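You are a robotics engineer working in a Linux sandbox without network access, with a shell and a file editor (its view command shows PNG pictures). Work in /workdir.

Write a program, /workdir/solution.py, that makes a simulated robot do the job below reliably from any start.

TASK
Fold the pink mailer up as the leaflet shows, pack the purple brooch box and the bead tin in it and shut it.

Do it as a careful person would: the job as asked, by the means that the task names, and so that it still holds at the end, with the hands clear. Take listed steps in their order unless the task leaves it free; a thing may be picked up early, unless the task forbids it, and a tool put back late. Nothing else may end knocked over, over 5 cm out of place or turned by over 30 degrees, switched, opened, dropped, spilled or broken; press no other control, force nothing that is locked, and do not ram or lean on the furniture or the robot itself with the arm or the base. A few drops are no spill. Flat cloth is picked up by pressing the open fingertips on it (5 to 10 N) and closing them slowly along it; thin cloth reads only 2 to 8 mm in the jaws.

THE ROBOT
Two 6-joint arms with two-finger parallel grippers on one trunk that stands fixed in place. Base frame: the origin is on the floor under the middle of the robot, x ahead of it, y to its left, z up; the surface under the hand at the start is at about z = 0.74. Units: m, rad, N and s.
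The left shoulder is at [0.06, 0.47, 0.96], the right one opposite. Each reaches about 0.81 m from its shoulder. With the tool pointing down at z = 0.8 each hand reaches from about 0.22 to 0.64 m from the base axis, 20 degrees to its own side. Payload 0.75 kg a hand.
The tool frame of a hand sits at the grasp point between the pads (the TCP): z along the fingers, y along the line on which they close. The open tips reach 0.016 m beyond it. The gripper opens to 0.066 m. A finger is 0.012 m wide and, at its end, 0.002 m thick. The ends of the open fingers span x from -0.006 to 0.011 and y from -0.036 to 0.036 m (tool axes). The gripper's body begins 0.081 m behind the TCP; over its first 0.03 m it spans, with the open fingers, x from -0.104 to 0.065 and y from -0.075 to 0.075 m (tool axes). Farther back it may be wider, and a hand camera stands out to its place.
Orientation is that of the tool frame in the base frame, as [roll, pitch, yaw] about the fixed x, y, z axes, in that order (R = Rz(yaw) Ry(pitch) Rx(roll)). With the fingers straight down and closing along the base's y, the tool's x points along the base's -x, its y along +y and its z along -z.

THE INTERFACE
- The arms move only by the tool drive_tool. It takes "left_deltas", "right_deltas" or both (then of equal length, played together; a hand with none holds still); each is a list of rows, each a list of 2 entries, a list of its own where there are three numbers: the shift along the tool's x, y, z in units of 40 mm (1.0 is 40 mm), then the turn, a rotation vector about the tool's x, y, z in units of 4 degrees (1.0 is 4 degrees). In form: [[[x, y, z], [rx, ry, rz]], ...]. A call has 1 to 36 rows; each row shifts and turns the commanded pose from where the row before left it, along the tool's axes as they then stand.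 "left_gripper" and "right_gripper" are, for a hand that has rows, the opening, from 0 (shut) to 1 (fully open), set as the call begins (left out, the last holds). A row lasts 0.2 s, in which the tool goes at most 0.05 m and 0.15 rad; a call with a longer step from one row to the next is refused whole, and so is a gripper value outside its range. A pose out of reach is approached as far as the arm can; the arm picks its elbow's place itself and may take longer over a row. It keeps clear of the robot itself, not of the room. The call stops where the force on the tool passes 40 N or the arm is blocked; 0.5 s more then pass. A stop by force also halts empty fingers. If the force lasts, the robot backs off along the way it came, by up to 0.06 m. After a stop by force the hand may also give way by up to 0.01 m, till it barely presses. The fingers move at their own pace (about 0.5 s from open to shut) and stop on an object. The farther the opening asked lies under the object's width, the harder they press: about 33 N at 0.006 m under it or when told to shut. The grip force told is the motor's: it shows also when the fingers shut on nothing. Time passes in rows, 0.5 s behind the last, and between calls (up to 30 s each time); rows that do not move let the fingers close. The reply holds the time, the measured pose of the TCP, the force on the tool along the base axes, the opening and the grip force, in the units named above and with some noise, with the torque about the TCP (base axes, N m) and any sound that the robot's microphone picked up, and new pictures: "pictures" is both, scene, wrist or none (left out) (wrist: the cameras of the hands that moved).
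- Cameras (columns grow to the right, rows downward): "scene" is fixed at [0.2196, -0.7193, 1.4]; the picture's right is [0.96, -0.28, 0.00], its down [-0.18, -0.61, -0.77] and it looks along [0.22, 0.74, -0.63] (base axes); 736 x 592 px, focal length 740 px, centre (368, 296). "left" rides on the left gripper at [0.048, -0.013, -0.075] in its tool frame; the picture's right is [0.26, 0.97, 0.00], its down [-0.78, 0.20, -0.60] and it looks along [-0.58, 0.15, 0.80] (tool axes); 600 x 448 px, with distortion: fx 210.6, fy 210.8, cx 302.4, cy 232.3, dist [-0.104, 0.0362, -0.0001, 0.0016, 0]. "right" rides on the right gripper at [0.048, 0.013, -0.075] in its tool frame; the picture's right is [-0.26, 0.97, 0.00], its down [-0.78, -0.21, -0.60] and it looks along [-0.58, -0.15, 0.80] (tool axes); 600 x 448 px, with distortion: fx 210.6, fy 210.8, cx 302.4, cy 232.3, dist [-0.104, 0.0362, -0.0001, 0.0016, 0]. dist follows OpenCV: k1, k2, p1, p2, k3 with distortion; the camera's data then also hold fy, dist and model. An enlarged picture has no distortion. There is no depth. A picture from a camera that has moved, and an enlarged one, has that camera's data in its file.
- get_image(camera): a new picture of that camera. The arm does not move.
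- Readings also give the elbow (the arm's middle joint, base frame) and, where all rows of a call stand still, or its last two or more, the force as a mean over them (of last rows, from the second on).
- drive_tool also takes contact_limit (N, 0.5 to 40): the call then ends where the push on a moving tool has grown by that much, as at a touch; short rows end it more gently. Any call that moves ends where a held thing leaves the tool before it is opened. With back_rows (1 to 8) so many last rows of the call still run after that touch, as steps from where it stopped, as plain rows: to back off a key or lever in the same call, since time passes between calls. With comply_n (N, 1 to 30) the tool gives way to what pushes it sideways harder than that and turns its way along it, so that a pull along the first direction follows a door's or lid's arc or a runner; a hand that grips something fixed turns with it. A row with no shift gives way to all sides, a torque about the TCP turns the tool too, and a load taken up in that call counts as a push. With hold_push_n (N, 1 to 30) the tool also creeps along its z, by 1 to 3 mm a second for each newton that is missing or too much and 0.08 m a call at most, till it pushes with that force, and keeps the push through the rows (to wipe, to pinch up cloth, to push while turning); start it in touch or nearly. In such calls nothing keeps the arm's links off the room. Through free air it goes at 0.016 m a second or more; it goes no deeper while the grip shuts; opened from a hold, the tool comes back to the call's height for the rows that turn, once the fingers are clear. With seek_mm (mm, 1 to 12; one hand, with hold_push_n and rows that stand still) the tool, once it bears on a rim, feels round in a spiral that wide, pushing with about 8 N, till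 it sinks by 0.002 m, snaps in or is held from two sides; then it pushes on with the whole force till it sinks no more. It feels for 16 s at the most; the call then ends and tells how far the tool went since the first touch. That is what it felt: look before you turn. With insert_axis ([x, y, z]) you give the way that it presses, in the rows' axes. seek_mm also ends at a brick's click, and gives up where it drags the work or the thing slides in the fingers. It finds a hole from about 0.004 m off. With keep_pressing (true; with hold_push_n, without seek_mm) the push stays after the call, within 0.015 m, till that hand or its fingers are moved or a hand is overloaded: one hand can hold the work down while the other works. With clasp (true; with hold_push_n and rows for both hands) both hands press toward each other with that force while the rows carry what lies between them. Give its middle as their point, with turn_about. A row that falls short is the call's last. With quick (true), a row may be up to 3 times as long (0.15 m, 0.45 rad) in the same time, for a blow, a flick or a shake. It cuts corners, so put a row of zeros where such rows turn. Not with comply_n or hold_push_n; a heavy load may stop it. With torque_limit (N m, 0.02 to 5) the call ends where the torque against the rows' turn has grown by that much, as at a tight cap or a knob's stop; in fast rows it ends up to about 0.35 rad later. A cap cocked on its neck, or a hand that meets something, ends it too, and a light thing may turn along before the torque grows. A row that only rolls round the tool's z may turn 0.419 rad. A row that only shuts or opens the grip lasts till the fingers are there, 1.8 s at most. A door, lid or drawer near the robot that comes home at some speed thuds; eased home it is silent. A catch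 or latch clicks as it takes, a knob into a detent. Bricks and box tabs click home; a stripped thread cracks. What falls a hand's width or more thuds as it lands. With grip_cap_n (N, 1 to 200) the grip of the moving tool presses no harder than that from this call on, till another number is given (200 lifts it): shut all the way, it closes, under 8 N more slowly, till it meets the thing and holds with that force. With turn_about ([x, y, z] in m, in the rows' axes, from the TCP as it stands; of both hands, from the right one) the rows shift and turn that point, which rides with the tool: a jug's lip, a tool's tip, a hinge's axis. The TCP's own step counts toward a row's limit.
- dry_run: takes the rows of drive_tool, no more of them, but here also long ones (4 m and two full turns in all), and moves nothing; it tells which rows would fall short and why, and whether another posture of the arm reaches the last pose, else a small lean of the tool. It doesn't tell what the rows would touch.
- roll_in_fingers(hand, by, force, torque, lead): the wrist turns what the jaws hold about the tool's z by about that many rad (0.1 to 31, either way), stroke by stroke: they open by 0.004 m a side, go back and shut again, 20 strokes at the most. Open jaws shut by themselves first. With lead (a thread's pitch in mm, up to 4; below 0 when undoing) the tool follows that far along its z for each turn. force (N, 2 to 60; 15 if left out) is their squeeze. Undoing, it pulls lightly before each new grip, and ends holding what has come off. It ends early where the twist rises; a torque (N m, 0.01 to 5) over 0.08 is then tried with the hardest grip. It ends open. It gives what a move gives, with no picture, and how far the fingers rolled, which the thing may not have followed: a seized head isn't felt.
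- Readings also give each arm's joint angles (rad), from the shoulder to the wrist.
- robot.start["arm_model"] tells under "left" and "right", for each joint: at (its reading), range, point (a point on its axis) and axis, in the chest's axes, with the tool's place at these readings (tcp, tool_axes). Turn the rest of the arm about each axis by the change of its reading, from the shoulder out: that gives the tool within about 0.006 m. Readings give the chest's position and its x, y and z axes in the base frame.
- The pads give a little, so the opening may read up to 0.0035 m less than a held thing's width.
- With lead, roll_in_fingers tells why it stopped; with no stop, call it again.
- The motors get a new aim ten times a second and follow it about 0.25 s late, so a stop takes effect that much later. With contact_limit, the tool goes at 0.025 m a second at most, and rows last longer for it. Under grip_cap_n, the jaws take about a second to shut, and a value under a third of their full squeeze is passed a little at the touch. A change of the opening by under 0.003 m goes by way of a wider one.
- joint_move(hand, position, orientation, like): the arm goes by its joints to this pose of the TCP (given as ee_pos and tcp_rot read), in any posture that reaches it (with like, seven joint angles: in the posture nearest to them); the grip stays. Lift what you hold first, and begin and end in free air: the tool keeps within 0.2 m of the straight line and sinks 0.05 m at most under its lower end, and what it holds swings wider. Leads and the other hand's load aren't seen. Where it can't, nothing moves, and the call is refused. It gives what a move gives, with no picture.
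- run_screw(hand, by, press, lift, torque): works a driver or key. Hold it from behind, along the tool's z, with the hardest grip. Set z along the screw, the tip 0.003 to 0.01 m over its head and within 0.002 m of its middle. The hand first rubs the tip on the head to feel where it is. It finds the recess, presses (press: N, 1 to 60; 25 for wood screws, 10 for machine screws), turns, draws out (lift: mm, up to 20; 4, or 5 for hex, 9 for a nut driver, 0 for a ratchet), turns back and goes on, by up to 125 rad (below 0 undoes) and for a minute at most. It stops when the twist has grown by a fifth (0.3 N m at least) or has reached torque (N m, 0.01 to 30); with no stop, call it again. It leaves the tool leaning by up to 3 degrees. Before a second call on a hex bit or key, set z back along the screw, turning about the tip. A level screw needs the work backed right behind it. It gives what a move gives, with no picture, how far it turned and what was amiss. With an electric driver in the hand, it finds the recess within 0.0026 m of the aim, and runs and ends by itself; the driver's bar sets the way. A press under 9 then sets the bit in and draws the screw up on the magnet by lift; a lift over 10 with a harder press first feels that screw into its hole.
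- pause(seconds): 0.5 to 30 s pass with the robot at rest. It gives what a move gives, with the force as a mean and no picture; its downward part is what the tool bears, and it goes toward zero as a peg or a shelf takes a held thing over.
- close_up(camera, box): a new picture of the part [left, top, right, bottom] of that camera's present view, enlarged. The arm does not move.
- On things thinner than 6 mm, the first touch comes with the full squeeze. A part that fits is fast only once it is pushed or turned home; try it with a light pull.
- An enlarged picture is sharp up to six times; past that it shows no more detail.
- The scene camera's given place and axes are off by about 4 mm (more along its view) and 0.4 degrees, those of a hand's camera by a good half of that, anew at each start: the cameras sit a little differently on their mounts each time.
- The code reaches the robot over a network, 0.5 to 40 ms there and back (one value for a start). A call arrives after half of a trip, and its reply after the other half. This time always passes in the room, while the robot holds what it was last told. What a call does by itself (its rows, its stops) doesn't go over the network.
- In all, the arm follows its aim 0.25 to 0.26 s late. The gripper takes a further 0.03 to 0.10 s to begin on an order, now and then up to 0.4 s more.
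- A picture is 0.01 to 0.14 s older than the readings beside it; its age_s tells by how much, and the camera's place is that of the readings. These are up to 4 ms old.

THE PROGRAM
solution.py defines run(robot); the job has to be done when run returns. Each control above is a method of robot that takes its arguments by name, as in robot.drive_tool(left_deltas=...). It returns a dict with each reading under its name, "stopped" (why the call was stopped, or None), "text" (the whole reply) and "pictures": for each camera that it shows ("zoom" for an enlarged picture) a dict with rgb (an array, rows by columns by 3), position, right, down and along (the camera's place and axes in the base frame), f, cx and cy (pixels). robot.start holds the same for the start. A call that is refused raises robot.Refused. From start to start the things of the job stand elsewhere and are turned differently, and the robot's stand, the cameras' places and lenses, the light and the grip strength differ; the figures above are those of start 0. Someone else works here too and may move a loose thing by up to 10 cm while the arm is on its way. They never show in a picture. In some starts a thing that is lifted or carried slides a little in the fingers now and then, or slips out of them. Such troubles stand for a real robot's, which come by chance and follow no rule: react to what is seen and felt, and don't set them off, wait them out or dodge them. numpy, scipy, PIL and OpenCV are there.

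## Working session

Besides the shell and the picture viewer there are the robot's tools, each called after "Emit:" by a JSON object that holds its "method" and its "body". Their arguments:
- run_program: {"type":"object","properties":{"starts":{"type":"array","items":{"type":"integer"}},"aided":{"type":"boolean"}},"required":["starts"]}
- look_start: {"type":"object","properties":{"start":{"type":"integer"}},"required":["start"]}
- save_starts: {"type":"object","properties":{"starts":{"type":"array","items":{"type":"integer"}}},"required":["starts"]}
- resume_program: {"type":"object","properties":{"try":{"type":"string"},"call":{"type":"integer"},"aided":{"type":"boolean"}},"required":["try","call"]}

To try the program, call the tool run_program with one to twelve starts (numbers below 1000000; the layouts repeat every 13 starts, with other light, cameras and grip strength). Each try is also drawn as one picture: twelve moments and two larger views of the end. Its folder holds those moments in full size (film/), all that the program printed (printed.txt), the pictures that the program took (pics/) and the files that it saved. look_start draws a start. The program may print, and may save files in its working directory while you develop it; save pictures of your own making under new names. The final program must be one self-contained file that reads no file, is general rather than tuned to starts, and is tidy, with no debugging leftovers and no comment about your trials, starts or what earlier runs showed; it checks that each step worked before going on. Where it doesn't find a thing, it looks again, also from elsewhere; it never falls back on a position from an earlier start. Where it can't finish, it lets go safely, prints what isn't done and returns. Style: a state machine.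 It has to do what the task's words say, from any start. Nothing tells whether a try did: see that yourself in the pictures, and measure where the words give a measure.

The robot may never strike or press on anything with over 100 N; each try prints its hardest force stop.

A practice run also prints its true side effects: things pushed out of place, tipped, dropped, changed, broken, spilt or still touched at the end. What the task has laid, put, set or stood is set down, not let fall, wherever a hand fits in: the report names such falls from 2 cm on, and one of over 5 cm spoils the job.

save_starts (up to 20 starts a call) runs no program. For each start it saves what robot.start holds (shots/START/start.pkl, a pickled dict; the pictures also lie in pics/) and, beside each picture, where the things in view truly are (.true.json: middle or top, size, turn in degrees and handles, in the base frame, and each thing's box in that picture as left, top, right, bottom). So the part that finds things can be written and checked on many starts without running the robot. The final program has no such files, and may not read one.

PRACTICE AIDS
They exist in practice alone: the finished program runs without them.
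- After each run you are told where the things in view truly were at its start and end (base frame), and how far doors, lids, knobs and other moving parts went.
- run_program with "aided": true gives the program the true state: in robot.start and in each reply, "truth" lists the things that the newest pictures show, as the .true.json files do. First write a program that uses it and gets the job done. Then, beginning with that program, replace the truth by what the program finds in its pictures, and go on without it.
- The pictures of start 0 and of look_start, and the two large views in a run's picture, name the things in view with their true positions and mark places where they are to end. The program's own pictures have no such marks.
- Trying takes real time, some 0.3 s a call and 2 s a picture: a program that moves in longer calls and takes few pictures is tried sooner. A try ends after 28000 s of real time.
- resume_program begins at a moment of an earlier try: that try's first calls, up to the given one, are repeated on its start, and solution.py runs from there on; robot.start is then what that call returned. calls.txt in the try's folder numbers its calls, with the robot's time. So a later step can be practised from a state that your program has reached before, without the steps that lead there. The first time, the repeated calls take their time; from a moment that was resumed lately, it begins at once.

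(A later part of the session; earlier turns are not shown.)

Emit:
{"method": "run_program", "body": {"starts": [8,15,26,27,29,30,31,32,33,35,36,38], "aided": true}}

```text
start 8: the program ran to its end; ended at 1171 s after 687 calls; force stops 0; side effects: none; picture: runs/081_start8/film.png
truly, at the start (base frame, m): pink mailer middle [0.348, 0.129, 0.741], turned -94.0 degrees; purple brooch box middle [0.313, 0.414, 0.749], turned -3.0 degrees; pink mailer inside top [0.352, 0.128, 0.743], turned -94.0 degrees; bead tin middle [0.401, -0.297, 0.748], turned 77.0 degrees; pink mailer right wall top middle [0.337, -0.034, 0.741], turned to 0.0 degrees (shut 90.0, open 0.0); pink mailer right outer wall middle [0.339, 0.0, 0.741], turned to 0.0 degrees (shut 90.0, open 0.0); pink mailer right inner wall middle [0.335, -0.067, 0.741], turned to 0.0 degrees (shut 90.0, open 0.0); pink mailer left back ear middle [0.446, 0.245, 0.741], turned to 0.0 degrees (shut 90.0, open 0.0); pink mailer right back ear middle [0.43, 0.001, 0.741], turned to 0.0 degrees (shut 90.0, open 0.0); pink mailer left inner wall middle [0.36, 0.324, 0.741], turned to 0.0 degrees (shut 90.0, open 0.0); pink mailer left wall top middle [0.358, 0.291, 0.741], turned to 0.0 degrees (shut 90.0, open 0.0); pink mailer right front ear middle [0.249, 0.012, 0.741], turned to -0.0 degrees (shut 90.0, open 0.0); pink mailer left lid wing middle [0.538, 0.226, 0.741], turned to 0.0 degrees (shut 90.0, open 0.0); pink mailer left outer wall middle [0.356, 0.257, 0.741], turned to 0.0 degrees (shut 90.0, open 0.0); pink mailer back wall middle [0.44, 0.123, 0.741], turned to -0.0 degrees (shut 90.0, open 0.0); pink mailer right lid wing middle [0.524, 0.007, 0.741], turned to 0.0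 degrees (shut 90.0, open 0.0)
truly, at the end (base frame, m): pink mailer middle [0.378, -0.011, 0.741], turned -88.0 degrees; pink mailer right wall top middle [0.381, -0.106, 0.803], turned to 85.7 degrees (shut 90.0, open 0.0); pink mailer left wall top middle [0.374, 0.084, 0.802], turned to 91.8 degrees (shut 90.0, open 0.0); pink mailer right front ear middle [0.345, -0.107, 0.773], turned to 89.5 degrees (shut 90.0, open 0.0); pink mailer left front ear middle [0.338, 0.083, 0.773], turned to 89.5 degrees (shut 90.0, open 0.0); pink mailer right lid wing middle [0.381, -0.097, 0.778], turned to 91.4 degrees (shut 90.0, open 0.0); pink mailer right outer wall middle [0.382, -0.109, 0.772], turned to 89.6 degrees (shut 90.0, open 0.0); pink mailer right inner wall middle [0.381, -0.102, 0.773], turned to 93.6 degrees (shut 90.0, open 0.0); pink mailer left lid wing middle [0.375, 0.076, 0.778], turned to 91.0 degrees (shut 90.0, open 0.0); pink mailer left outer wall middle [0.374, 0.088, 0.772], turned to 89.5 degrees (shut 90.0, open 0.0); pink mailer left inner wall middle [0.374, 0.081, 0.772], turned to 87.5 degrees (shut 90.0, open 0.0); pink mailer front wall middle [0.314, -0.013, 0.772], turned to 85.0 degrees (shut 90.0, open 0.0); pink mailer lid middle [0.378, -0.011, 0.8], turned to 90.9 degrees (shut 90.0, open 0.0); pink mailer tuck flap middle [0.319, -0.013, 0.771], turned to 88.5 degrees (shut 90.0, open 0.0); pink mailer back wall middle [0.439, -0.009, 0.772], turned to 91.3 degrees (shut 90.0, open 0.0)
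truly, parts that move: pink mailer right wall top turns from 90 (shut) to 0 (open) degrees: 0 at the start, -0.2 to 89.5 on the way, 85.7 at the end; pink mailer right outer wall turns from 90 (shut) to 0 (open) degrees: 0 at the start, -0.1 to 91.2 on the way, 89.6 at the end; pink mailer right inner wall turns from 90 (shut) to 0 (open) degrees: 0 at the start, 0 to 108.6 on the way, 93.6 at the end; pink mailer left back ear turns from 90 (shut) to 0 (open) degrees: 0 at the start, -11.7 to 143.3 on the way, 89.6 at the end; pink mailer right back ear turns from 90 (shut) to 0 (open) degrees: 0 at the start, -11.7 to 145.2 on the way, 89.6 at the end; pink mailer left inner wall turns from 90 (shut) to 0 (open) degrees: 0 at the start, 0 to 121.2 on the way, 87.5 at the end; pink mailer left wall top turns from 90 (shut) to 0 (open) degrees: 0 at the start, -0.2 to 93 on the way, 91.8 at the end; pink mailer right front ear turns from 90 (shut) to 0 (open) degrees: -0 at the start, -20.1 to 135.5 on the way, 89.5 at the end
Going to find the blank.
Going to move the things clear of the blank.
Going to move the things clear of the blank.
Going to bring the mailer into reach.
Going to raise the back wall.
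Trying to raise the back wall: the card is not between the jaws.
Going to bring the mailer into reach.
Going to raise the back wall.
Going to bend the front wall off the table.
Going to bring the mailer into reach.
Going to raise the front wall.
Going to fold the ears in.
Going to fold the ears in.
Going to bend the side flaps off the table.
Going to raise the side flaps.
Going to roll the side walls over the ears.
Going to bend the side flaps off the table.
Going to raise the side flaps.
Going to roll the side walls over the ears.
Going to bring the mailer into reach.
Going to bend the lid's wings.
Going to crease the lid's wings.
Going to crease the lid's wings.
Going to bend the tuck flap.
Going to pack the brooch box and the bead tin.
Going to pack the brooch box and the bead tin.
Going to shut the lid.

start 15: the program ran to its end; ended at 1099 s after 651 calls; force stops 0; side effects: none; picture: runs/081_start15/film.png
truly, at the start (base frame, m): pink mailer middle [0.326, -0.003, 0.741], turned -96.0 degrees; purple brooch box middle [0.48, 0.297, 0.749], turned 43.0 degrees; pink mailer inside top [0.33, -0.004, 0.743], turned -96.0 degrees; bead tin middle [0.533, -0.305, 0.748], turned 106.0 degrees; pink mailer left outer wall middle [0.339, 0.125, 0.741], turned to 0.0 degrees (shut 90.0, open 0.0); pink mailer left wall top middle [0.342, 0.159, 0.741], turned to 0.0 degrees (shut 90.0, open 0.0); pink mailer right inner wall middle [0.306, -0.198, 0.741], turned to 0.0 degrees (shut 90.0, open 0.0); pink mailer right wall top middle [0.309, -0.165, 0.741], turned to 0.0 degrees (shut 90.0, open 0.0); pink mailer right back ear middle [0.403, -0.134, 0.741], turned to 0.0 degrees (shut 90.0, open 0.0); pink mailer left inner wall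 middle [0.346, 0.192, 0.741], turned to 0.0 degrees (shut 90.0, open 0.0); pink mailer left front ear middle [0.248, 0.128, 0.741], turned to -0.0 degrees (shut 90.0, open 0.0); pink mailer right outer wall middle [0.312, -0.132, 0.741], turned to 0.0 degrees (shut 90.0, open 0.0); pink mailer left back ear middle [0.428, 0.109, 0.741], turned to 0.0 degrees (shut 90.0, open 0.0); pink mailer front wall middle [0.234, 0.006, 0.741], turned to 0.0 degrees (shut 90.0, open 0.0); pink mailer right lid wing middle [0.497, -0.131, 0.741], turned to 0.0 degrees (shut 90.0, open 0.0); pink mailer back wall middle [0.417, -0.013, 0.741], turned to -0.0 degrees (shut 90.0, open 0.0)
truly, at the end (base frame, m): pink mailer middle [0.382, 0.003, 0.741], turned -95.0 degrees; pink mailer left wall top middle [0.391, 0.098, 0.803], turned to 87.4 degrees (shut 90.0, open 0.0); pink mailer right wall top middle [0.374, -0.092, 0.803], turned to 80.3 degrees (shut 90.0, open 0.0); pink mailer left front ear middle [0.354, 0.101, 0.773], turned to 89.5 degrees (shut 90.0, open 0.0); pink mailer right front ear middle [0.337, -0.089, 0.773], turned to 89.5 degrees (shut 90.0, open 0.0); pink mailer left lid wing middle [0.39, 0.09, 0.778], turned to 89.3 degrees (shut 90.0, open 0.0); pink mailer left outer wall middle [0.391, 0.101, 0.772], turned to 89.5 degrees (shut 90.0, open 0.0); pink mailer left inner wall middle [0.39, 0.094, 0.773], turned to 91.9 degrees (shut 90.0, open 0.0); pink mailer right lid wing middle [0.375, -0.083, 0.778], turned to 92.3 degrees (shut 90.0, open 0.0); pink mailer right outer wall middle [0.374, -0.095, 0.772], turned to 89.6 degrees (shut 90.0, open 0.0); pink mailer right inner wall middle [0.374, -0.088, 0.774], turned to 99.0 degrees (shut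 90.0, open 0.0); pink mailer front wall middle [0.318, 0.008, 0.772], turned to 84.5 degrees (shut 90.0, open 0.0); pink mailer lid middle [0.383, 0.003, 0.8], turned to 90.9 degrees (shut 90.0, open 0.0); pink mailer tuck flap middle [0.324, 0.008, 0.771], turned to 88.6 degrees (shut 90.0, open 0.0); pink mailer back wall middle [0.443, -0.003, 0.772], turned to 91.2 degrees (shut 90.0, open 0.0)
truly, parts that move: pink mailer left outer wall turns from 90 (shut) to 0 (open) degrees: 0 at the start, -0.2 to 93.4 on the way, 89.5 at the end; pink mailer left wall top turns from 90 (shut) to 0 (open) degrees: 0 at the start, -0.2 to 88.5 on the way, 87.4 at the end; pink mailer right inner wall turns from 90 (shut) to 0 (open) degrees: 0 at the start, 0 to 108.7 on the way, 99 at the end; pink mailer right wall top turns from 90 (shut) to 0 (open) degrees: 0 at the start, -0.1 to 88.3 on the way, 80.3 at the end; pink mailer right back ear turns from 90 (shut) to 0 (open) degrees: 0 at the start, -36 to 141.1 on the way, 89.6 at the end; pink mailer left inner wall turns from 90 (shut) to 0 (open) degrees: 0 at the start, 0 to 120.1 on the way, 91.9 at the end; pink mailer left front ear turns from 90 (shut) to 0 (open) degrees: -0 at the start, -28.4 to 136.3 on the way, 89.5 at the end; pink mailer right outer wall turns from 90 (shut) to 0 (open) degrees: 0 at the start, -0.1 to 91.3 on the way, 89.6 at the end
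Going to find the blank.
Going to move the things clear of the blank.
Going to move the things clear of the blank.
Going to bring the mailer into reach.
Going to raise the back wall.
Trying to raise the back wall: the card is not between the jaws.
Going to raise the back wall.
Going to bend the front wall off the table.
Going to raise the front wall.
Going to fold the ears in.
Going to fold the ears in.
Going to bend the side flaps off the table.
Going to raise the side flaps.
Going to roll the side walls over the ears.
Going to bend the side flaps off the table.
Going to raise the side flaps.
Going to roll the side walls over the ears.
Going to bring the mailer into reach.
Going to bend the lid's wings.
Going to crease the lid's wings.
Going to crease the lid's wings.
Going to bend the tuck flap.
Going to pack the brooch box and the bead tin.
Going to pack the brooch box and the bead tin.
Going to shut the lid.

start 26: the program ran to its end; ended at 1050 s after 609 calls; force stops 0; side effects: none; picture: runs/081_start26/film.png
truly, at the start (base frame, m): pink mailer middle [0.333, 0.057, 0.741], turned -123.0 degrees; purple brooch box middle [0.285, 0.367, 0.749], turned 43.0 degrees; pink mailer inside top [0.337, 0.055, 0.743], turned -123.0 degrees; bead tin middle [0.316, -0.266, 0.748], turned -38.0 degrees; pink mailer left inner wall middle [0.44, 0.222, 0.741], turned to 0.0 degrees (shut 90.0, open 0.0); pink mailer left wall top middle [0.422, 0.194, 0.741], turned to 0.0 degrees (shut 90.0, open 0.0); pink mailer left outer wall middle [0.404, 0.166, 0.741], turned to 0.0 degrees (shut 90.0, open 0.0); pink mailer left front ear middle [0.324, 0.209, 0.741], turned to -0.0 degrees (shut 90.0, open 0.0); pink mailer right back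 ear middle [0.343, -0.095, 0.741], turned to 0.0 degrees (shut 90.0, open 0.0); pink mailer right outer wall middle [0.263, -0.051, 0.741], turned to 0.0 degrees (shut 90.0, open 0.0); pink mailer right wall top middle [0.245, -0.079, 0.741], turned to 0.0 degrees (shut 90.0, open 0.0); pink mailer left back ear middle [0.476, 0.111, 0.741], turned to 0.0 degrees (shut 90.0, open 0.0); pink mailer right inner wall middle [0.227, -0.107, 0.741], turned to 0.0 degrees (shut 90.0, open 0.0); pink mailer right lid wing middle [0.428, -0.135, 0.741], turned to 0.0 degrees (shut 90.0, open 0.0); pink mailer back wall middle [0.411, 0.007, 0.741], turned to -0.0 degrees (shut 90.0, open 0.0); mailer leaflet middle [0.727, 0.145, 0.873], turned -78.0 degrees
truly, at the end (base frame, m): pink mailer middle [0.377, 0.0, 0.741], turned -94.0 degrees; pink mailer left wall top middle [0.384, 0.095, 0.803], turned to 78.0 degrees (shut 90.0, open 0.0); pink mailer right wall top middle [0.37, -0.095, 0.803], turned to 82.1 degrees (shut 90.0, open 0.0); pink mailer left front ear middle [0.347, 0.097, 0.773], turned to 89.5 degrees (shut 90.0, open 0.0); pink mailer right front ear middle [0.333, -0.093, 0.773], turned to 89.5 degrees (shut 90.0, open 0.0); pink mailer left lid wing middle [0.383, 0.087, 0.778], turned to 89.7 degrees (shut 90.0, open 0.0); pink mailer left outer wall middle [0.384, 0.098, 0.772], turned to 89.7 degrees (shut 90.0, open 0.0); pink mailer left inner wall middle [0.383, 0.091, 0.774], turned to 101.2 degrees (shut 90.0, open 0.0); pink mailer right lid wing middle [0.371, -0.086, 0.778], turned to 92.1 degrees (shut 90.0, open 0.0); pink mailer right outer wall middle [0.37, -0.099, 0.772], turned to 89.6 degrees (shut 90.0, open 0.0); pink mailer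 right inner wall middle [0.37, -0.092, 0.773], turned to 97.1 degrees (shut 90.0, open 0.0); pink mailer front wall middle [0.313, 0.004, 0.772], turned to 84.2 degrees (shut 90.0, open 0.0); pink mailer lid middle [0.377, 0.0, 0.8], turned to 90.9 degrees (shut 90.0, open 0.0); pink mailer tuck flap middle [0.318, 0.004, 0.771], turned to 88.5 degrees (shut 90.0, open 0.0); pink mailer back wall middle [0.438, -0.005, 0.772], turned to 91.3 degrees (shut 90.0, open 0.0)
truly, parts that move: pink mailer left inner wall turns from 90 (shut) to 0 (open) degrees: 0 at the start, 0 to 116.6 on the way, 101.2 at the end; pink mailer left wall top turns from 90 (shut) to 0 (open) degrees: 0 at the start, -0.1 to 79.5 on the way, 78 at the end; pink mailer left outer wall turns from 90 (shut) to 0 (open) degrees: 0 at the start, -0.1 to 93.7 on the way, 89.7 at the end; pink mailer left front ear turns from 90 (shut) to 0 (open) degrees: -0 at the start, -27.9 to 145.6 on the way, 89.5 at the end; pink mailer right back ear turns from 90 (shut) to 0 (open) degrees: 0 at the start, -32.2 to 143.1 on the way, 89.6 at the end; pink mailer right outer wall turns from 90 (shut) to 0 (open) degrees: 0 at the start, -0.1 to 91.5 on the way, 89.6 at the end; pink mailer right wall top turns from 90 (shut) to 0 (open) degrees: 0 at the start, 0 to 87.8 on the way, 82.1 at the end; pink mailer left back ear turns from 90 (shut) to 0 (open) degrees: 0 at the start, -32.2 to 139.1 on the way, 89.6 at the end
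Going to find the blank.
Going to move the things clear of the blank.
Going to move the things clear of the blank.
Going to bring the mailer into reach.
Going to raise the back wall.
Going to bend the front wall off the table.
Going to raise the front wall.
Going to fold the ears in.
Going to fold the ears in.
Going to bend the side flaps off the table.
Going to raise the side flaps.
Going to roll the side walls over the ears.
Going to bend the side flaps off the table.
Going to raise the side flaps.
Going to roll the side walls over the ears.
Going to bring the mailer into reach.
Going to bend the lid's wings.
Going to crease the lid's wings.
Going to crease the lid's wings.
Going to bend the tuck flap.
Going to pack the brooch box and the bead tin.
Going to pack the brooch box and the bead tin.
Going to shut the lid.

start 27: the program ran to its end; ended at 1010 s after 599 calls; force stops 0; side effects: none; picture: runs/081_start27/film.png
truly, at the start (base frame, m): pink mailer middle [0.315, 0.084, 0.741], turned -72.0 degrees; purple brooch box middle [0.475, 0.369, 0.749], turned -166.0 degrees; pink mailer inside top [0.319, 0.085, 0.743], turned -72.0 degrees; bead tin middle [0.326, -0.308, 0.748], turned -28.0 degrees; pink mailer right wall top middle [0.364, -0.072, 0.741], turned to 0.0 degrees (shut 90.0, open 0.0); pink mailer right inner wall middle [0.374, -0.103, 0.741], turned to 0.0 degrees (shut 90.0, open 0.0); pink mailer right outer wall middle [0.354, -0.039, 0.741], turned to 0.0 degrees (shut 90.0, open 0.0); pink mailer right front ear middle [0.266, -0.06, 0.741], turned to -0.0 degrees (shut 90.0, open 0.0); pink mailer right back ear middle [0.439, -0.006, 0.741], turned to 0.0 degrees (shut 90.0, open 0.0); pink mailer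 left back ear middle [0.365, 0.228, 0.741], turned to 0.0 degrees (shut 90.0, open 0.0); pink mailer front wall middle [0.228, 0.056, 0.741], turned to 0.0 degrees (shut 90.0, open 0.0); pink mailer back wall middle [0.403, 0.111, 0.741], turned to -0.0 degrees (shut 90.0, open 0.0); pink mailer left outer wall middle [0.276, 0.207, 0.741], turned to 0.0 degrees (shut 90.0, open 0.0); pink mailer left lid wing middle [0.457, 0.243, 0.741], turned to 0.0 degrees (shut 90.0, open 0.0); pink mailer left wall top middle [0.266, 0.239, 0.741], turned to 0.0 degrees (shut 90.0, open 0.0); pink mailer lid middle [0.489, 0.139, 0.741], turned to -0.0 degrees (shut 90.0, open 0.0)
truly, at the end (base frame, m): pink mailer middle [0.384, -0.004, 0.741], turned -91.0 degrees; pink mailer right wall top middle [0.382, -0.099, 0.803], turned to 81.1 degrees (shut 90.0, open 0.0); pink mailer left wall top middle [0.387, 0.091, 0.803], turned to 88.0 degrees (shut 90.0, open 0.0); pink mailer right front ear middle [0.345, -0.098, 0.773], turned to 89.5 degrees (shut 90.0, open 0.0); pink mailer left front ear middle [0.35, 0.092, 0.773], turned to 89.5 degrees (shut 90.0, open 0.0); pink mailer right lid wing middle [0.382, -0.09, 0.778], turned to 91.6 degrees (shut 90.0, open 0.0); pink mailer left lid wing middle [0.386, 0.082, 0.778], turned to 92.2 degrees (shut 90.0, open 0.0); pink mailer right outer wall middle [0.382, -0.103, 0.772], turned to 89.6 degrees (shut 90.0, open 0.0); pink mailer right inner wall middle [0.382, -0.095, 0.774], turned to 98.1 degrees (shut 90.0, open 0.0); pink mailer left outer wall middle [0.387, 0.094, 0.772], turned to 89.5 degrees (shut 90.0, open 0.0); pink mailer left inner wall middle [0.386, 0.087, 0.773], turned to 91.3 degrees (shut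 90.0, open 0.0); pink mailer front wall middle [0.32, -0.003, 0.772], turned to 84.5 degrees (shut 90.0, open 0.0); pink mailer lid middle [0.385, -0.004, 0.8], turned to 90.9 degrees (shut 90.0, open 0.0); pink mailer tuck flap middle [0.325, -0.003, 0.771], turned to 88.5 degrees (shut 90.0, open 0.0); pink mailer back wall middle [0.445, -0.005, 0.772], turned to 91.3 degrees (shut 90.0, open 0.0)
truly, parts that move: pink mailer right wall top turns from 90 (shut) to 0 (open) degrees: 0 at the start, -0.1 to 88.7 on the way, 81.1 at the end; pink mailer right inner wall turns from 90 (shut) to 0 (open) degrees: 0 at the start, 0 to 106.9 on the way, 98.1 at the end; pink mailer right outer wall turns from 90 (shut) to 0 (open) degrees: 0 at the start, -0.1 to 91.4 on the way, 89.6 at the end; pink mailer right front ear turns from 90 (shut) to 0 (open) degrees: -0 at the start, -34 to 137.1 on the way, 89.5 at the end; pink mailer right back ear turns from 90 (shut) to 0 (open) degrees: 0 at the start, -49.3 to 144.2 on the way, 89.6 at the end; pink mailer left back ear turns from 90 (shut) to 0 (open) degrees: 0 at the start, -49.3 to 145.3 on the way, 89.6 at the end; pink mailer front wall turns from 90 (shut) to 0 (open) degrees: 0 at the start, 0 to 148.4 on the way, 84.5 at the end; pink mailer back wall turns from 90 (shut) to 0 (open) degrees: -0 at the start, -0.1 to 153.9 on the way, 91.3 at the end
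Going to find the blank.
Going to move the things clear of the blank.
Going to bring the mailer into reach.
Going to raise the back wall.
Going to bend the front wall off the table.
Going to raise the front wall.
Going to fold the ears in.
Going to fold the ears in.
Going to bend the side flaps off the table.
Going to raise the side flaps.
Going to roll the side walls over the ears.
Going to bend the side flaps off the table.
Going to raise the side flaps.
Going to roll the side walls over the ears.
Going to bring the mailer into reach.
Going to bend the lid's wings.
Going to crease the lid's wings.
Going to crease the lid's wings.
Going to bend the tuck flap.
Going to pack the brooch box and the bead tin.
Going to pack the brooch box and the bead tin.
Going to shut the lid.

start 29: the program ran to its end; ended at 1065 s after 637 calls; force stops 0; side effects: none; picture: runs/081_start29/film.png
truly, at the start (base frame, m): pink mailer middle [0.298, 0.054, 0.741], turned -85.0 degrees; purple brooch box middle [0.242, 0.352, 0.749], turned -39.0 degrees; pink mailer inside top [0.302, 0.055, 0.743], turned -85.0 degrees; bead tin middle [0.284, -0.28, 0.748], turned 73.0 degrees; pink mailer right outer wall middle [0.31, -0.074, 0.741], turned to 0.0 degrees (shut 90.0, open 0.0); pink mailer right wall top middle [0.313, -0.108, 0.741], turned to 0.0 degrees (shut 90.0, open 0.0); pink mailer right back ear middle [0.4, -0.059, 0.741], turned to 0.0 degrees (shut 90.0, open 0.0); pink mailer right inner wall middle [0.316, -0.141, 0.741], turned to 0.0 degrees (shut 90.0, open 0.0); pink mailer right front ear middle [0.219, -0.076, 0.741], turned to -0.0 degrees (shut 90.0, open 0.0); pink mailer left lid wing middle [0.471, 0.18, 0.741], turned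 to 0.0 degrees (shut 90.0, open 0.0); pink mailer left back ear middle [0.378, 0.184, 0.741], turned to 0.0 degrees (shut 90.0, open 0.0); pink mailer back wall middle [0.39, 0.063, 0.741], turned to -0.0 degrees (shut 90.0, open 0.0); pink mailer right lid wing middle [0.491, -0.038, 0.741], turned to 0.0 degrees (shut 90.0, open 0.0); pink mailer left inner wall middle [0.281, 0.25, 0.741], turned to 0.0 degrees (shut 90.0, open 0.0); pink mailer left wall top middle [0.284, 0.216, 0.741], turned to 0.0 degrees (shut 90.0, open 0.0); pink mailer front wall middle [0.207, 0.046, 0.741], turned to 0.0 degrees (shut 90.0, open 0.0)
truly, at the end (base frame, m): pink mailer middle [0.373, 0.005, 0.741], turned -91.0 degrees; pink mailer right wall top middle [0.372, -0.09, 0.803], turned to 84.2 degrees (shut 90.0, open 0.0); pink mailer left wall top middle [0.373, 0.1, 0.802], turned to 91.4 degrees (shut 90.0, open 0.0); pink mailer right front ear middle [0.335, -0.09, 0.773], turned to 89.5 degrees (shut 90.0, open 0.0); pink mailer left front ear middle [0.337, 0.1, 0.773], turned to 89.5 degrees (shut 90.0, open 0.0); pink mailer right lid wing middle [0.372, -0.081, 0.778], turned to 92.1 degrees (shut 90.0, open 0.0); pink mailer left lid wing middle [0.373, 0.091, 0.778], turned to 91.9 degrees (shut 90.0, open 0.0); pink mailer right outer wall middle [0.371, -0.094, 0.772], turned to 89.6 degrees (shut 90.0, open 0.0); pink mailer right inner wall middle [0.372, -0.086, 0.773], turned to 95.1 degrees (shut 90.0, open 0.0); pink mailer left outer wall middle [0.374, 0.103, 0.772], turned to 89.5 degrees (shut 90.0, open 0.0); pink mailer left inner wall middle [0.373, 0.096, 0.772], turned to 87.9 degrees (shut 90.0, open 0.0); pink mailer front wall middle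 [0.308, 0.006, 0.772], turned to 84.9 degrees (shut 90.0, open 0.0); pink mailer lid middle [0.373, 0.005, 0.8], turned to 90.9 degrees (shut 90.0, open 0.0); pink mailer tuck flap middle [0.314, 0.006, 0.771], turned to 88.5 degrees (shut 90.0, open 0.0); pink mailer back wall middle [0.433, 0.004, 0.772], turned to 91.3 degrees (shut 90.0, open 0.0)
truly, parts that move: pink mailer right outer wall turns from 90 (shut) to 0 (open) degrees: 0 at the start, -0.1 to 91.5 on the way, 89.6 at the end; pink mailer right wall top turns from 90 (shut) to 0 (open) degrees: 0 at the start, -0.1 to 89.1 on the way, 84.2 at the end; pink mailer right back ear turns from 90 (shut) to 0 (open) degrees: 0 at the start, -17.8 to 144.3 on the way, 89.6 at the end; pink mailer right inner wall turns from 90 (shut) to 0 (open) degrees: 0 at the start, 0 to 108.6 on the way, 95.1 at the end; pink mailer right front ear turns from 90 (shut) to 0 (open) degrees: -0 at the start, -24.1 to 140.3 on the way, 89.5 at the end; pink mailer left lid wing turns from 90 (shut) to 0 (open) degrees: 0 at the start, -9 to 159 on the way, 91.9 at the end; pink mailer left back ear turns from 90 (shut) to 0 (open) degrees: 0 at the start, -17.8 to 147.2 on the way, 89.6 at the end; pink mailer back wall turns from 90 (shut) to 0 (open) degrees: -0 at the start, -0.1 to 144 on the way, 91.3 at the end
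Going to find the blank.
Going to move the things clear of the blank.
Going to move the things clear of the blank.
Going to bring the mailer into reach.
Going to raise the back wall.
Going to bend the front wall off the table.
Going to raise the front wall.
Going to fold the ears in.
Going to fold the ears in.
Going to bend the side flaps off the table.
Going to raise the side flaps.
Going to roll the side walls over the ears.
Going to bend the side flaps off the table.
Going to raise the side flaps.
Going to roll the side walls over the ears.
Going to bring the mailer into reach.
Going to bend the lid's wings.
Going to crease the lid's wings.
Going to crease the lid's wings.
Going to bend the tuck flap.
Going to pack the brooch box and the bead tin.
Going to pack the brooch box and the bead tin.
Trying to pack the brooch box and the bead tin: the bead tin is not square between the jaws.
Going to pack the brooch box and the bead tin.
Going to shut the lid.

start 30: the program ran to its end; ended at 1128 s after 666 calls; force stops 0; side effects: none; picture: runs/081_start30/film.png
truly, at the start (base frame, m): pink mailer middle [0.295, 0.099, 0.741], turned -100.0 degrees; purple brooch box middle [0.475, 0.299, 0.749], turned -45.0 degrees; pink mailer inside top [0.299, 0.098, 0.743], turned -100.0 degrees; bead tin middle [0.43, -0.227, 0.748], turned 126.0 degrees; pink mailer left outer wall middle [0.317, 0.226, 0.741], turned to 0.0 degrees (shut 90.0, open 0.0); pink mailer left wall top middle [0.323, 0.259, 0.741], turned to 0.0 degrees (shut 90.0, open 0.0); pink mailer left back ear middle [0.405, 0.204, 0.741], turned to 0.0 degrees (shut 90.0, open 0.0); pink mailer left inner wall middle [0.328, 0.292, 0.741], turned to 0.0 degrees (shut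 90.0, open 0.0); pink mailer left front ear middle [0.227, 0.235, 0.741], turned to -0.0 degrees (shut 90.0, open 0.0); pink mailer back wall middle [0.386, 0.083, 0.741], turned to -0.0 degrees (shut 90.0, open 0.0); pink mailer left lid wing middle [0.495, 0.176, 0.741], turned to 0.0 degrees (shut 90.0, open 0.0); pink mailer front wall middle [0.205, 0.114, 0.741], turned to 0.0 degrees (shut 90.0, open 0.0); pink mailer lid middle [0.475, 0.068, 0.741], turned to -0.0 degrees (shut 90.0, open 0.0); pink mailer right outer wall middle [0.274, -0.028, 0.741], turned to 0.0 degrees (shut 90.0, open 0.0); pink mailer right wall top middle [0.268, -0.062, 0.741], turned to 0.0 degrees (shut 90.0, open 0.0); pink mailer right inner wall middle [0.262, -0.094, 0.741], turned to 0.0 degrees (shut 90.0, open 0.0)
truly, at the end (base frame, m): pink mailer middle [0.384, 0.001, 0.741], turned -92.0 degrees; pink mailer right wall top middle [0.38, -0.094, 0.803], turned to 84.0 degrees (shut 90.0, open 0.0); pink mailer left wall top middle [0.388, 0.096, 0.803], turned to 79.0 degrees (shut 90.0, open 0.0); pink mailer right front ear middle [0.343, -0.092, 0.773], turned to 89.5 degrees (shut 90.0, open 0.0); pink mailer left front ear middle [0.351, 0.098, 0.773], turned to 89.5 degrees (shut 90.0, open 0.0); pink mailer right lid wing middle [0.381, -0.086, 0.778], turned to 89.7 degrees (shut 90.0, open 0.0); pink mailer left lid wing middle [0.388, 0.089, 0.778], turned to 89.2 degrees (shut 90.0, open 0.0); pink mailer right outer wall middle [0.38, -0.097, 0.772], turned to 89.6 degrees (shut 90.0, open 0.0); pink mailer right inner wall middle [0.38, -0.09, 0.773], turned to 95.3 degrees (shut 90.0, open 0.0); pink mailer left outer wall middle [0.388, 0.1, 0.772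], turned to 89.6 degrees (shut 90.0, open 0.0); pink mailer left inner wall middle [0.388, 0.093, 0.774], turned to 100.2 degrees (shut 90.0, open 0.0); pink mailer front wall middle [0.32, 0.004, 0.772], turned to 84.3 degrees (shut 90.0, open 0.0); pink mailer tuck flap middle [0.325, 0.004, 0.771], turned to 88.5 degrees (shut 90.0, open 0.0); pink mailer lid middle [0.384, 0.001, 0.8], turned to 90.9 degrees (shut 90.0, open 0.0); pink mailer back wall middle [0.445, -0.001, 0.772], turned to 91.2 degrees (shut 90.0, open 0.0)
truly, parts that move: pink mailer left outer wall turns from 90 (shut) to 0 (open) degrees: 0 at the start, -0.1 to 93.4 on the way, 89.6 at the end; pink mailer left wall top turns from 90 (shut) to 0 (open) degrees: 0 at the start, -0.2 to 80.2 on the way, 79 at the end; pink mailer left back ear turns from 90 (shut) to 0 (open) degrees: 0 at the start, -41.9 to 140.2 on the way, 89.6 at the end; pink mailer left inner wall turns from 90 (shut) to 0 (open) degrees: 0 at the start, -0.1 to 120.6 on the way, 100.2 at the end; pink mailer left front ear turns from 90 (shut) to 0 (open) degrees: -0 at the start, -38.1 to 132.1 on the way, 89.5 at the end; pink mailer back wall turns from 90 (shut) to 0 (open) degrees: -0 at the start, -0 to 151.9 on the way, 91.2 at the end; pink mailer left lid wing turns from 90 (shut) to 0 (open) degrees: 0 at the start, -13.1 to 156.5 on the way, 89.2 at the end; pink mailer front wall turns from 90 (shut) to 0 (open) degrees: 0 at the start, 0 to 149.3 on the way, 84.3 at the end
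Going to find the blank.
Going to move the things clear of the blank.
Going to move the things clear of the blank.
Trying to move the things clear of the blank: the bead tin is not square between the jaws.
Going to move the things clear of the blank.
Going to bring the mailer into reach.
Going to raise the back wall.
Trying to raise the back wall: the card is not between the jaws.
Going to raise the back wall.
Going to bend the front wall off the table.
Going to raise the front wall.
Going to fold the ears in.
Going to fold the ears in.
Going to bend the side flaps off the table.
Going to raise the side flaps.
Going to roll the side walls over the ears.
Going to bend the side flaps off the table.
Going to raise the side flaps.
Going to roll the side walls over the ears.
Going to bring the mailer into reach.
Going to bend the lid's wings.
Going to crease the lid's wings.
Going to crease the lid's wings.
Going to bend the tuck flap.
Going to pack the brooch box and the bead tin.
Going to pack the brooch box and the bead tin.
Going to shut the lid.

start 31: the program ran to its end; ended at 1095 s after 629 calls; force stops 0; side effects: none; picture: runs/081_start31/film.png
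truly, at the start (base frame, m): pink mailer middle [0.307, 0.044, 0.741], turned -128.0 degrees; purple brooch box middle [0.345, 0.316, 0.749], turned -139.0 degrees; pink mailer inside top [0.31, 0.042, 0.743], turned -128.0 degrees; bead tin middle [0.498, -0.255, 0.748], turned 172.0 degrees; pink mailer left front ear middle [0.31, 0.197, 0.741], turned to -0.0 degrees (shut 90.0, open 0.0); pink mailer left wall top middle [0.406, 0.173, 0.741], turned to 0.0 degrees (shut 90.0, open 0.0); pink mailer left inner wall middle [0.427, 0.2, 0.741], turned to 0.0 degrees (shut 90.0, open 0.0); pink mailer left outer wall middle [0.386, 0.146, 0.741], turned to 0.0 degrees (shut 90.0, open 0.0); pink mailer right back ear middle [0.304, -0.108, 0.741], turned to 0.0 degrees (shut 90.0, open 0.0); pink mailer right outer wall middle [0.228, -0.058, 0.741], turned to 0.0 degrees (shut 90.0, open 0.0); pink mailer right wall top middle [0.208, -0.085, 0.741], turned to 0.0 degrees (shut 90.0, open 0.0); pink mailer right inner wall middle [0.187, -0.111, 0.741], turned to 0.0 degrees (shut 90.0, open 0.0); pink mailer back wall middle [0.38, -0.012, 0.741], turned to -0.0 degrees (shut 90.0, open 0.0); pink mailer right lid wing middle [0.385, -0.155, 0.741], turned to 0.0 degrees (shut 90.0, open 0.0); pink mailer left back ear middle [0.454, 0.086, 0.741], turned to 0.0 degrees (shut 90.0, open 0.0); pink mailer front wall middle [0.234, 0.1, 0.741], turned to 0.0 degrees (shut 90.0, open 0.0)
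truly, at the end (base frame, m): pink mailer middle [0.381, 0.007, 0.741], turned -92.0 degrees; pink mailer right wall top middle [0.377, -0.088, 0.803], turned to 81.0 degrees (shut 90.0, open 0.0); pink mailer left wall top middle [0.384, 0.102, 0.803], turned to 87.4 degrees (shut 90.0, open 0.0); pink mailer right front ear middle [0.34, -0.087, 0.773], turned to 89.5 degrees (shut 90.0, open 0.0); pink mailer left front ear middle [0.347, 0.103, 0.773], turned to 89.5 degrees (shut 90.0, open 0.0); pink mailer right lid wing middle [0.377, -0.08, 0.778], turned to 91.3 degrees (shut 90.0, open 0.0); pink mailer left lid wing middle [0.384, 0.093, 0.778], turned to 92.3 degrees (shut 90.0, open 0.0); pink mailer right outer wall middle [0.377, -0.092, 0.772], turned to 89.6 degrees (shut 90.0, open 0.0); pink mailer right inner wall middle [0.377, -0.085, 0.774], turned to 98.2 degrees (shut 90.0, open 0.0); pink mailer left outer wall middle [0.384, 0.105, 0.772], turned to 89.5 degrees (shut 90.0, open 0.0); pink mailer left inner wall middle [0.384, 0.098, 0.773], turned to 91.9 degrees (shut 90.0, open 0.0); pink mailer front wall middle [0.316, 0.009, 0.772], turned to 84.5 degrees (shut 90.0, open 0.0); pink mailer lid middle [0.381, 0.007, 0.8], turned to 90.9 degrees (shut 90.0, open 0.0); pink mailer tuck flap middle [0.322, 0.009, 0.771], turned to 88.5 degrees (shut 90.0, open 0.0); pink mailer back wall middle [0.441, 0.004, 0.772], turned to 91.3 degrees (shut 90.0, open 0.0)
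truly, parts that move: pink mailer left front ear turns from 90 (shut) to 0 (open) degrees: -0 at the start, -31.9 to 143.7 on the way, 89.5 at the end; pink mailer left wall top turns from 90 (shut) to 0 (open) degrees: 0 at the start, -0.2 to 88.1 on the way, 87.4 at the end; pink mailer left inner wall turns from 90 (shut) to 0 (open) degrees: 0 at the start, 0 to 117.7 on the way, 91.9 at the end; pink mailer left outer wall turns from 90 (shut) to 0 (open) degrees: 0 at the start, -0.1 to 92.9 on the way, 89.5 at the end; pink mailer right back ear turns from 90 (shut) to 0 (open) degrees: 0 at the start, -33.2 to 147 on the way, 89.6 at the end; pink mailer right outer wall turns from 90 (shut) to 0 (open) degrees: 0 at the start, -0.1 to 91.5 on the way, 89.6 at the end; pink mailer right wall top turns from 90 (shut) to 0 (open) degrees: 0 at the start, -0.2 to 88.7 on the way, 81 at the end; pink mailer right inner wall turns from 90 (shut) to 0 (open) degrees: 0 at the start, 0 to 110.1 on the way, 98.2 at the end
Going to find the blank.
Going to move the things clear of the blank.
Going to move the things clear of the blank.
Going to bring the mailer into reach.
Going to bring the mailer into reach.
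Going to raise the back wall.
Going to bend the front wall off the table.
Going to raise the front wall.
Going to fold the ears in.
Going to fold the ears in.
Going to bend the side flaps off the table.
Going to raise the side flaps.
Going to roll the side walls over the ears.
Going to bend the side flaps off the table.
Going to raise the side flaps.
Going to roll the side walls over the ears.
Going to bring the mailer into reach.
Going to bend the lid's wings.
Going to crease the lid's wings.
Going to crease the lid's wings.
Going to bend the tuck flap.
Going to pack the brooch box and the bead tin.
Going to pack the brooch box and the bead tin.
Going to shut the lid.

start 32: the program ran to its end; ended at 1050 s after 617 calls; force stops 0; side effects: none; picture: runs/081_start32/film.png
truly, at the start (base frame, m): pink mailer middle [0.29, 0.059, 0.741], turned -68.0 degrees; purple brooch box middle [0.452, 0.472, 0.749], turned -35.0 degrees; pink mailer inside top [0.294, 0.06, 0.743], turned -68.0 degrees; bead tin middle [0.527, -0.285, 0.748], turned -44.0 degrees; pink mailer right wall top middle [0.35, -0.093, 0.741], turned to 0.0 degrees (shut 90.0, open 0.0); pink mailer right outer wall middle [0.338, -0.061, 0.741], turned to 0.0 degrees (shut 90.0, open 0.0); pink mailer right inner wall middle [0.362, -0.124, 0.741], turned to 0.0 degrees (shut 90.0, open 0.0); pink mailer right front ear middle [0.251, -0.089, 0.741], turned to -0.0 degrees (shut 90.0, open 0.0); pink mailer right back ear middle [0.419, -0.022, 0.741], turned to 0.0 degrees (shut 90.0, open 0.0); pink mailer front wall middle [0.205, 0.025, 0.741], turned to 0.0 degrees (shut 90.0, open 0.0); pink mailer back wall middle [0.376, 0.093, 0.741], turned to -0.0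 degrees (shut 90.0, open 0.0); pink mailer left lid wing middle [0.42, 0.228, 0.741], turned to 0.0 degrees (shut 90.0, open 0.0); pink mailer right lid wing middle [0.501, 0.025, 0.741], turned to 0.0 degrees (shut 90.0, open 0.0); pink mailer left back ear middle [0.329, 0.206, 0.741], turned to 0.0 degrees (shut 90.0, open 0.0); pink mailer lid middle [0.46, 0.126, 0.741], turned to -0.0 degrees (shut 90.0, open 0.0); pink mailer tuck flap middle [0.54, 0.158, 0.741], turned to -0.0 degrees (shut 90.0, open 0.0)
truly, at the end (base frame, m): pink mailer middle [0.379, -0.001, 0.741], turned -92.0 degrees; pink mailer left wall top middle [0.382, 0.094, 0.803], turned to 79.1 degrees (shut 90.0, open 0.0); pink mailer right wall top middle [0.375, -0.096, 0.803], turned to 82.1 degrees (shut 90.0, open 0.0); pink mailer left front ear middle [0.345, 0.096, 0.773], turned to 89.5 degrees (shut 90.0, open 0.0); pink mailer right front ear middle [0.338, -0.094, 0.773], turned to 89.5 degrees (shut 90.0, open 0.0); pink mailer left lid wing middle [0.382, 0.086, 0.778], turned to 90.6 degrees (shut 90.0, open 0.0); pink mailer right lid wing middle [0.375, -0.087, 0.778], turned to 92.7 degrees (shut 90.0, open 0.0); pink mailer left outer wall middle [0.383, 0.098, 0.772], turned to 89.6 degrees (shut 90.0, open 0.0); pink mailer left inner wall middle [0.382, 0.091, 0.774], turned to 100.1 degrees (shut 90.0, open 0.0); pink mailer right outer wall middle [0.375, -0.099, 0.772], turned to 89.6 degrees (shut 90.0, open 0.0); pink mailer right inner wall middle [0.375, -0.092, 0.773], turned to 97.2 degrees (shut 90.0, open 0.0); pink mailer front wall middle [0.314, 0.002, 0.772], turned to 84.2 degrees (shut 90.0, open 0.0); pink mailer lid middle [0.379, -0.001,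 0.8], turned to 90.9 degrees (shut 90.0, open 0.0); pink mailer tuck flap middle [0.32, 0.002, 0.771], turned to 88.5 degrees (shut 90.0, open 0.0); pink mailer back wall middle [0.44, -0.003, 0.772], turned to 91.2 degrees (shut 90.0, open 0.0)
truly, parts that move: pink mailer right wall top turns from 90 (shut) to 0 (open) degrees: 0 at the start, -0.1 to 88.5 on the way, 82.1 at the end; pink mailer right outer wall turns from 90 (shut) to 0 (open) degrees: 0 at the start, -0.1 to 91.4 on the way, 89.6 at the end; pink mailer right inner wall turns from 90 (shut) to 0 (open) degrees: 0 at the start, 0 to 107.2 on the way, 97.2 at the end; pink mailer right front ear turns from 90 (shut) to 0 (open) degrees: -0 at the start, -32.7 to 140.3 on the way, 89.5 at the end; pink mailer right back ear turns from 90 (shut) to 0 (open) degrees: 0 at the start, -31.8 to 143.6 on the way, 89.6 at the end; pink mailer front wall turns from 90 (shut) to 0 (open) degrees: 0 at the start, 0 to 148.1 on the way, 84.2 at the end; pink mailer back wall turns from 90 (shut) to 0 (open) degrees: -0 at the start, -0.1 to 149.3 on the way, 91.2 at the end; pink mailer left lid wing turns from 90 (shut) to 0 (open) degrees: 0 at the start, -12.4 to 156.6 on the way, 90.6 at the end
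Going to find the blank.
Going to move the things clear of the blank.
Going to bring the mailer into reach.
Going to raise the back wall.
Going to bend the front wall off the table.
Going to raise the front wall.
Going to fold the ears in.
Going to fold the ears in.
Going to bend the side flaps off the table.
Going to raise the side flaps.
Going to roll the side walls over the ears.
Going to bend the side flaps off the table.
Going to raise the side flaps.
Going to roll the side walls over the ears.
Going to bring the mailer into reach.
Going to bend the lid's wings.
Going to crease the lid's wings.
Going to crease the lid's wings.
Going to bend the tuck flap.
Going to pack the brooch box and the bead tin.
Trying to pack the brooch box and the bead tin: the brooch box is not square between the jaws.
Going to pack the brooch box and the bead tin.
Going to pack the brooch box and the bead tin.
Going to shut the lid.

start 33: the program ran to its end; ended at 1019 s after 605 calls; force stops 0; side effects: none; picture: runs/081_start33/film.png
truly, at the start (base frame, m): pink mailer middle [0.296, 0.024, 0.741], turned -61.0 degrees; purple brooch box middle [0.365, 0.389, 0.749], turned 16.0 degrees; pink mailer inside top [0.299, 0.026, 0.743], turned -61.0 degrees; bead tin middle [0.531, -0.259, 0.748], turned 104.0 degrees; pink mailer left lid wing middle [0.403, 0.209, 0.741], turned to 0.0 degrees (shut 90.0, open 0.0); pink mailer left back ear middle [0.316, 0.175, 0.741], turned to 0.0 degrees (shut 90.0, open 0.0); pink mailer right outer wall middle [0.359, -0.089, 0.741], turned to 0.0 degrees (shut 90.0, open 0.0); pink mailer right wall top middle [0.375, -0.118, 0.741], turned to 0.0 degrees (shut 90.0, open 0.0); pink mailer right front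 ear middle [0.276, -0.127, 0.741], turned to -0.0 degrees (shut 90.0, open 0.0); pink mailer lid middle [0.455, 0.113, 0.741], turned to -0.0 degrees (shut 90.0, open 0.0); pink mailer right inner wall middle [0.391, -0.147, 0.741], turned to 0.0 degrees (shut 90.0, open 0.0); pink mailer back wall middle [0.376, 0.069, 0.741], turned to -0.0 degrees (shut 90.0, open 0.0); pink mailer right back ear middle [0.435, -0.039, 0.741], turned to 0.0 degrees (shut 90.0, open 0.0); pink mailer left outer wall middle [0.233, 0.137, 0.741], turned to 0.0 degrees (shut 90.0, open 0.0); pink mailer tuck flap middle [0.531, 0.155, 0.741], turned to -0.0 degrees (shut 90.0, open 0.0); pink mailer front wall middle [0.216, -0.021, 0.741], turned to 0.0 degrees (shut 90.0, open 0.0)
truly, at the end (base frame, m): pink mailer middle [0.381, 0.005, 0.741], turned -94.0 degrees; pink mailer left wall top middle [0.387, 0.1, 0.802], turned to 91.6 degrees (shut 90.0, open 0.0); pink mailer right wall top middle [0.375, -0.09, 0.803], turned to 81.3 degrees (shut 90.0, open 0.0); pink mailer left front ear middle [0.351, 0.102, 0.773], turned to 89.5 degrees (shut 90.0, open 0.0); pink mailer right front ear middle [0.338, -0.087, 0.773], turned to 89.5 degrees (shut 90.0, open 0.0); pink mailer left lid wing middle [0.387, 0.091, 0.778], turned to 92.3 degrees (shut 90.0, open 0.0); pink mailer right lid wing middle [0.376, -0.082, 0.778], turned to 89.0 degrees (shut 90.0, open 0.0); pink mailer left outer wall middle [0.388, 0.103, 0.772], turned to 89.5 degrees (shut 90.0, open 0.0); pink mailer left inner wall middle [0.387, 0.096, 0.772], turned to 87.8 degrees (shut 90.0, open 0.0); pink mailer right outer wall middle [0.375, -0.093, 0.772], turned to 89.6 degrees (shut 90.0, open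 0.0); pink mailer right inner wall middle [0.375, -0.086, 0.774], turned to 98.0 degrees (shut 90.0, open 0.0); pink mailer lid middle [0.382, 0.005, 0.8], turned to 90.9 degrees (shut 90.0, open 0.0); pink mailer front wall middle [0.317, 0.009, 0.772], turned to 84.7 degrees (shut 90.0, open 0.0); pink mailer tuck flap middle [0.322, 0.009, 0.771], turned to 88.5 degrees (shut 90.0, open 0.0); pink mailer back wall middle [0.442, 0.001, 0.772], turned to 91.3 degrees (shut 90.0, open 0.0)
truly, parts that move: pink mailer left lid wing turns from 90 (shut) to 0 (open) degrees: 0 at the start, -13.3 to 160.3 on the way, 92.3 at the end; pink mailer left back ear turns from 90 (shut) to 0 (open) degrees: 0 at the start, -43.8 to 146.1 on the way, 89.6 at the end; pink mailer right outer wall turns from 90 (shut) to 0 (open) degrees: 0 at the start, -0.1 to 91.4 on the way, 89.6 at the end; pink mailer right wall top turns from 90 (shut) to 0 (open) degrees: 0 at the start, -0.1 to 88.7 on the way, 81.3 at the end; pink mailer right front ear turns from 90 (shut) to 0 (open) degrees: -0 at the start, -32.6 to 138.5 on the way, 89.5 at the end; pink mailer lid turns from 90 (shut) to 0 (open) degrees: -0 at the start, -12.6 to 91 on the way, 90.9 at the end; pink mailer right inner wall turns from 90 (shut) to 0 (open) degrees: 0 at the start, 0 to 108.4 on the way, 98 at the end; pink mailer back wall turns from 90 (shut) to 0 (open) degrees: -0 at the start, -0.1 to 152.4 on the way, 91.3 at the end
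Going to find the blank.
Going to move the things clear of the blank.
Going to bring the mailer into reach.
Going to raise the back wall.
Going to bend the front wall off the table.
Going to raise the front wall.
Going to fold the ears in.
Going to fold the ears in.
Going to bend the side flaps off the table.
Going to raise the side flaps.
Going to roll the side walls over the ears.
Going to bend the side flaps off the table.
Going to raise the side flaps.
Going to roll the side walls over the ears.
Going to bring the mailer into reach.
Going to bend the lid's wings.
Going to crease the lid's wings.
Going to crease the lid's wings.
Going to bend the tuck flap.
Going to pack the brooch box and the bead tin.
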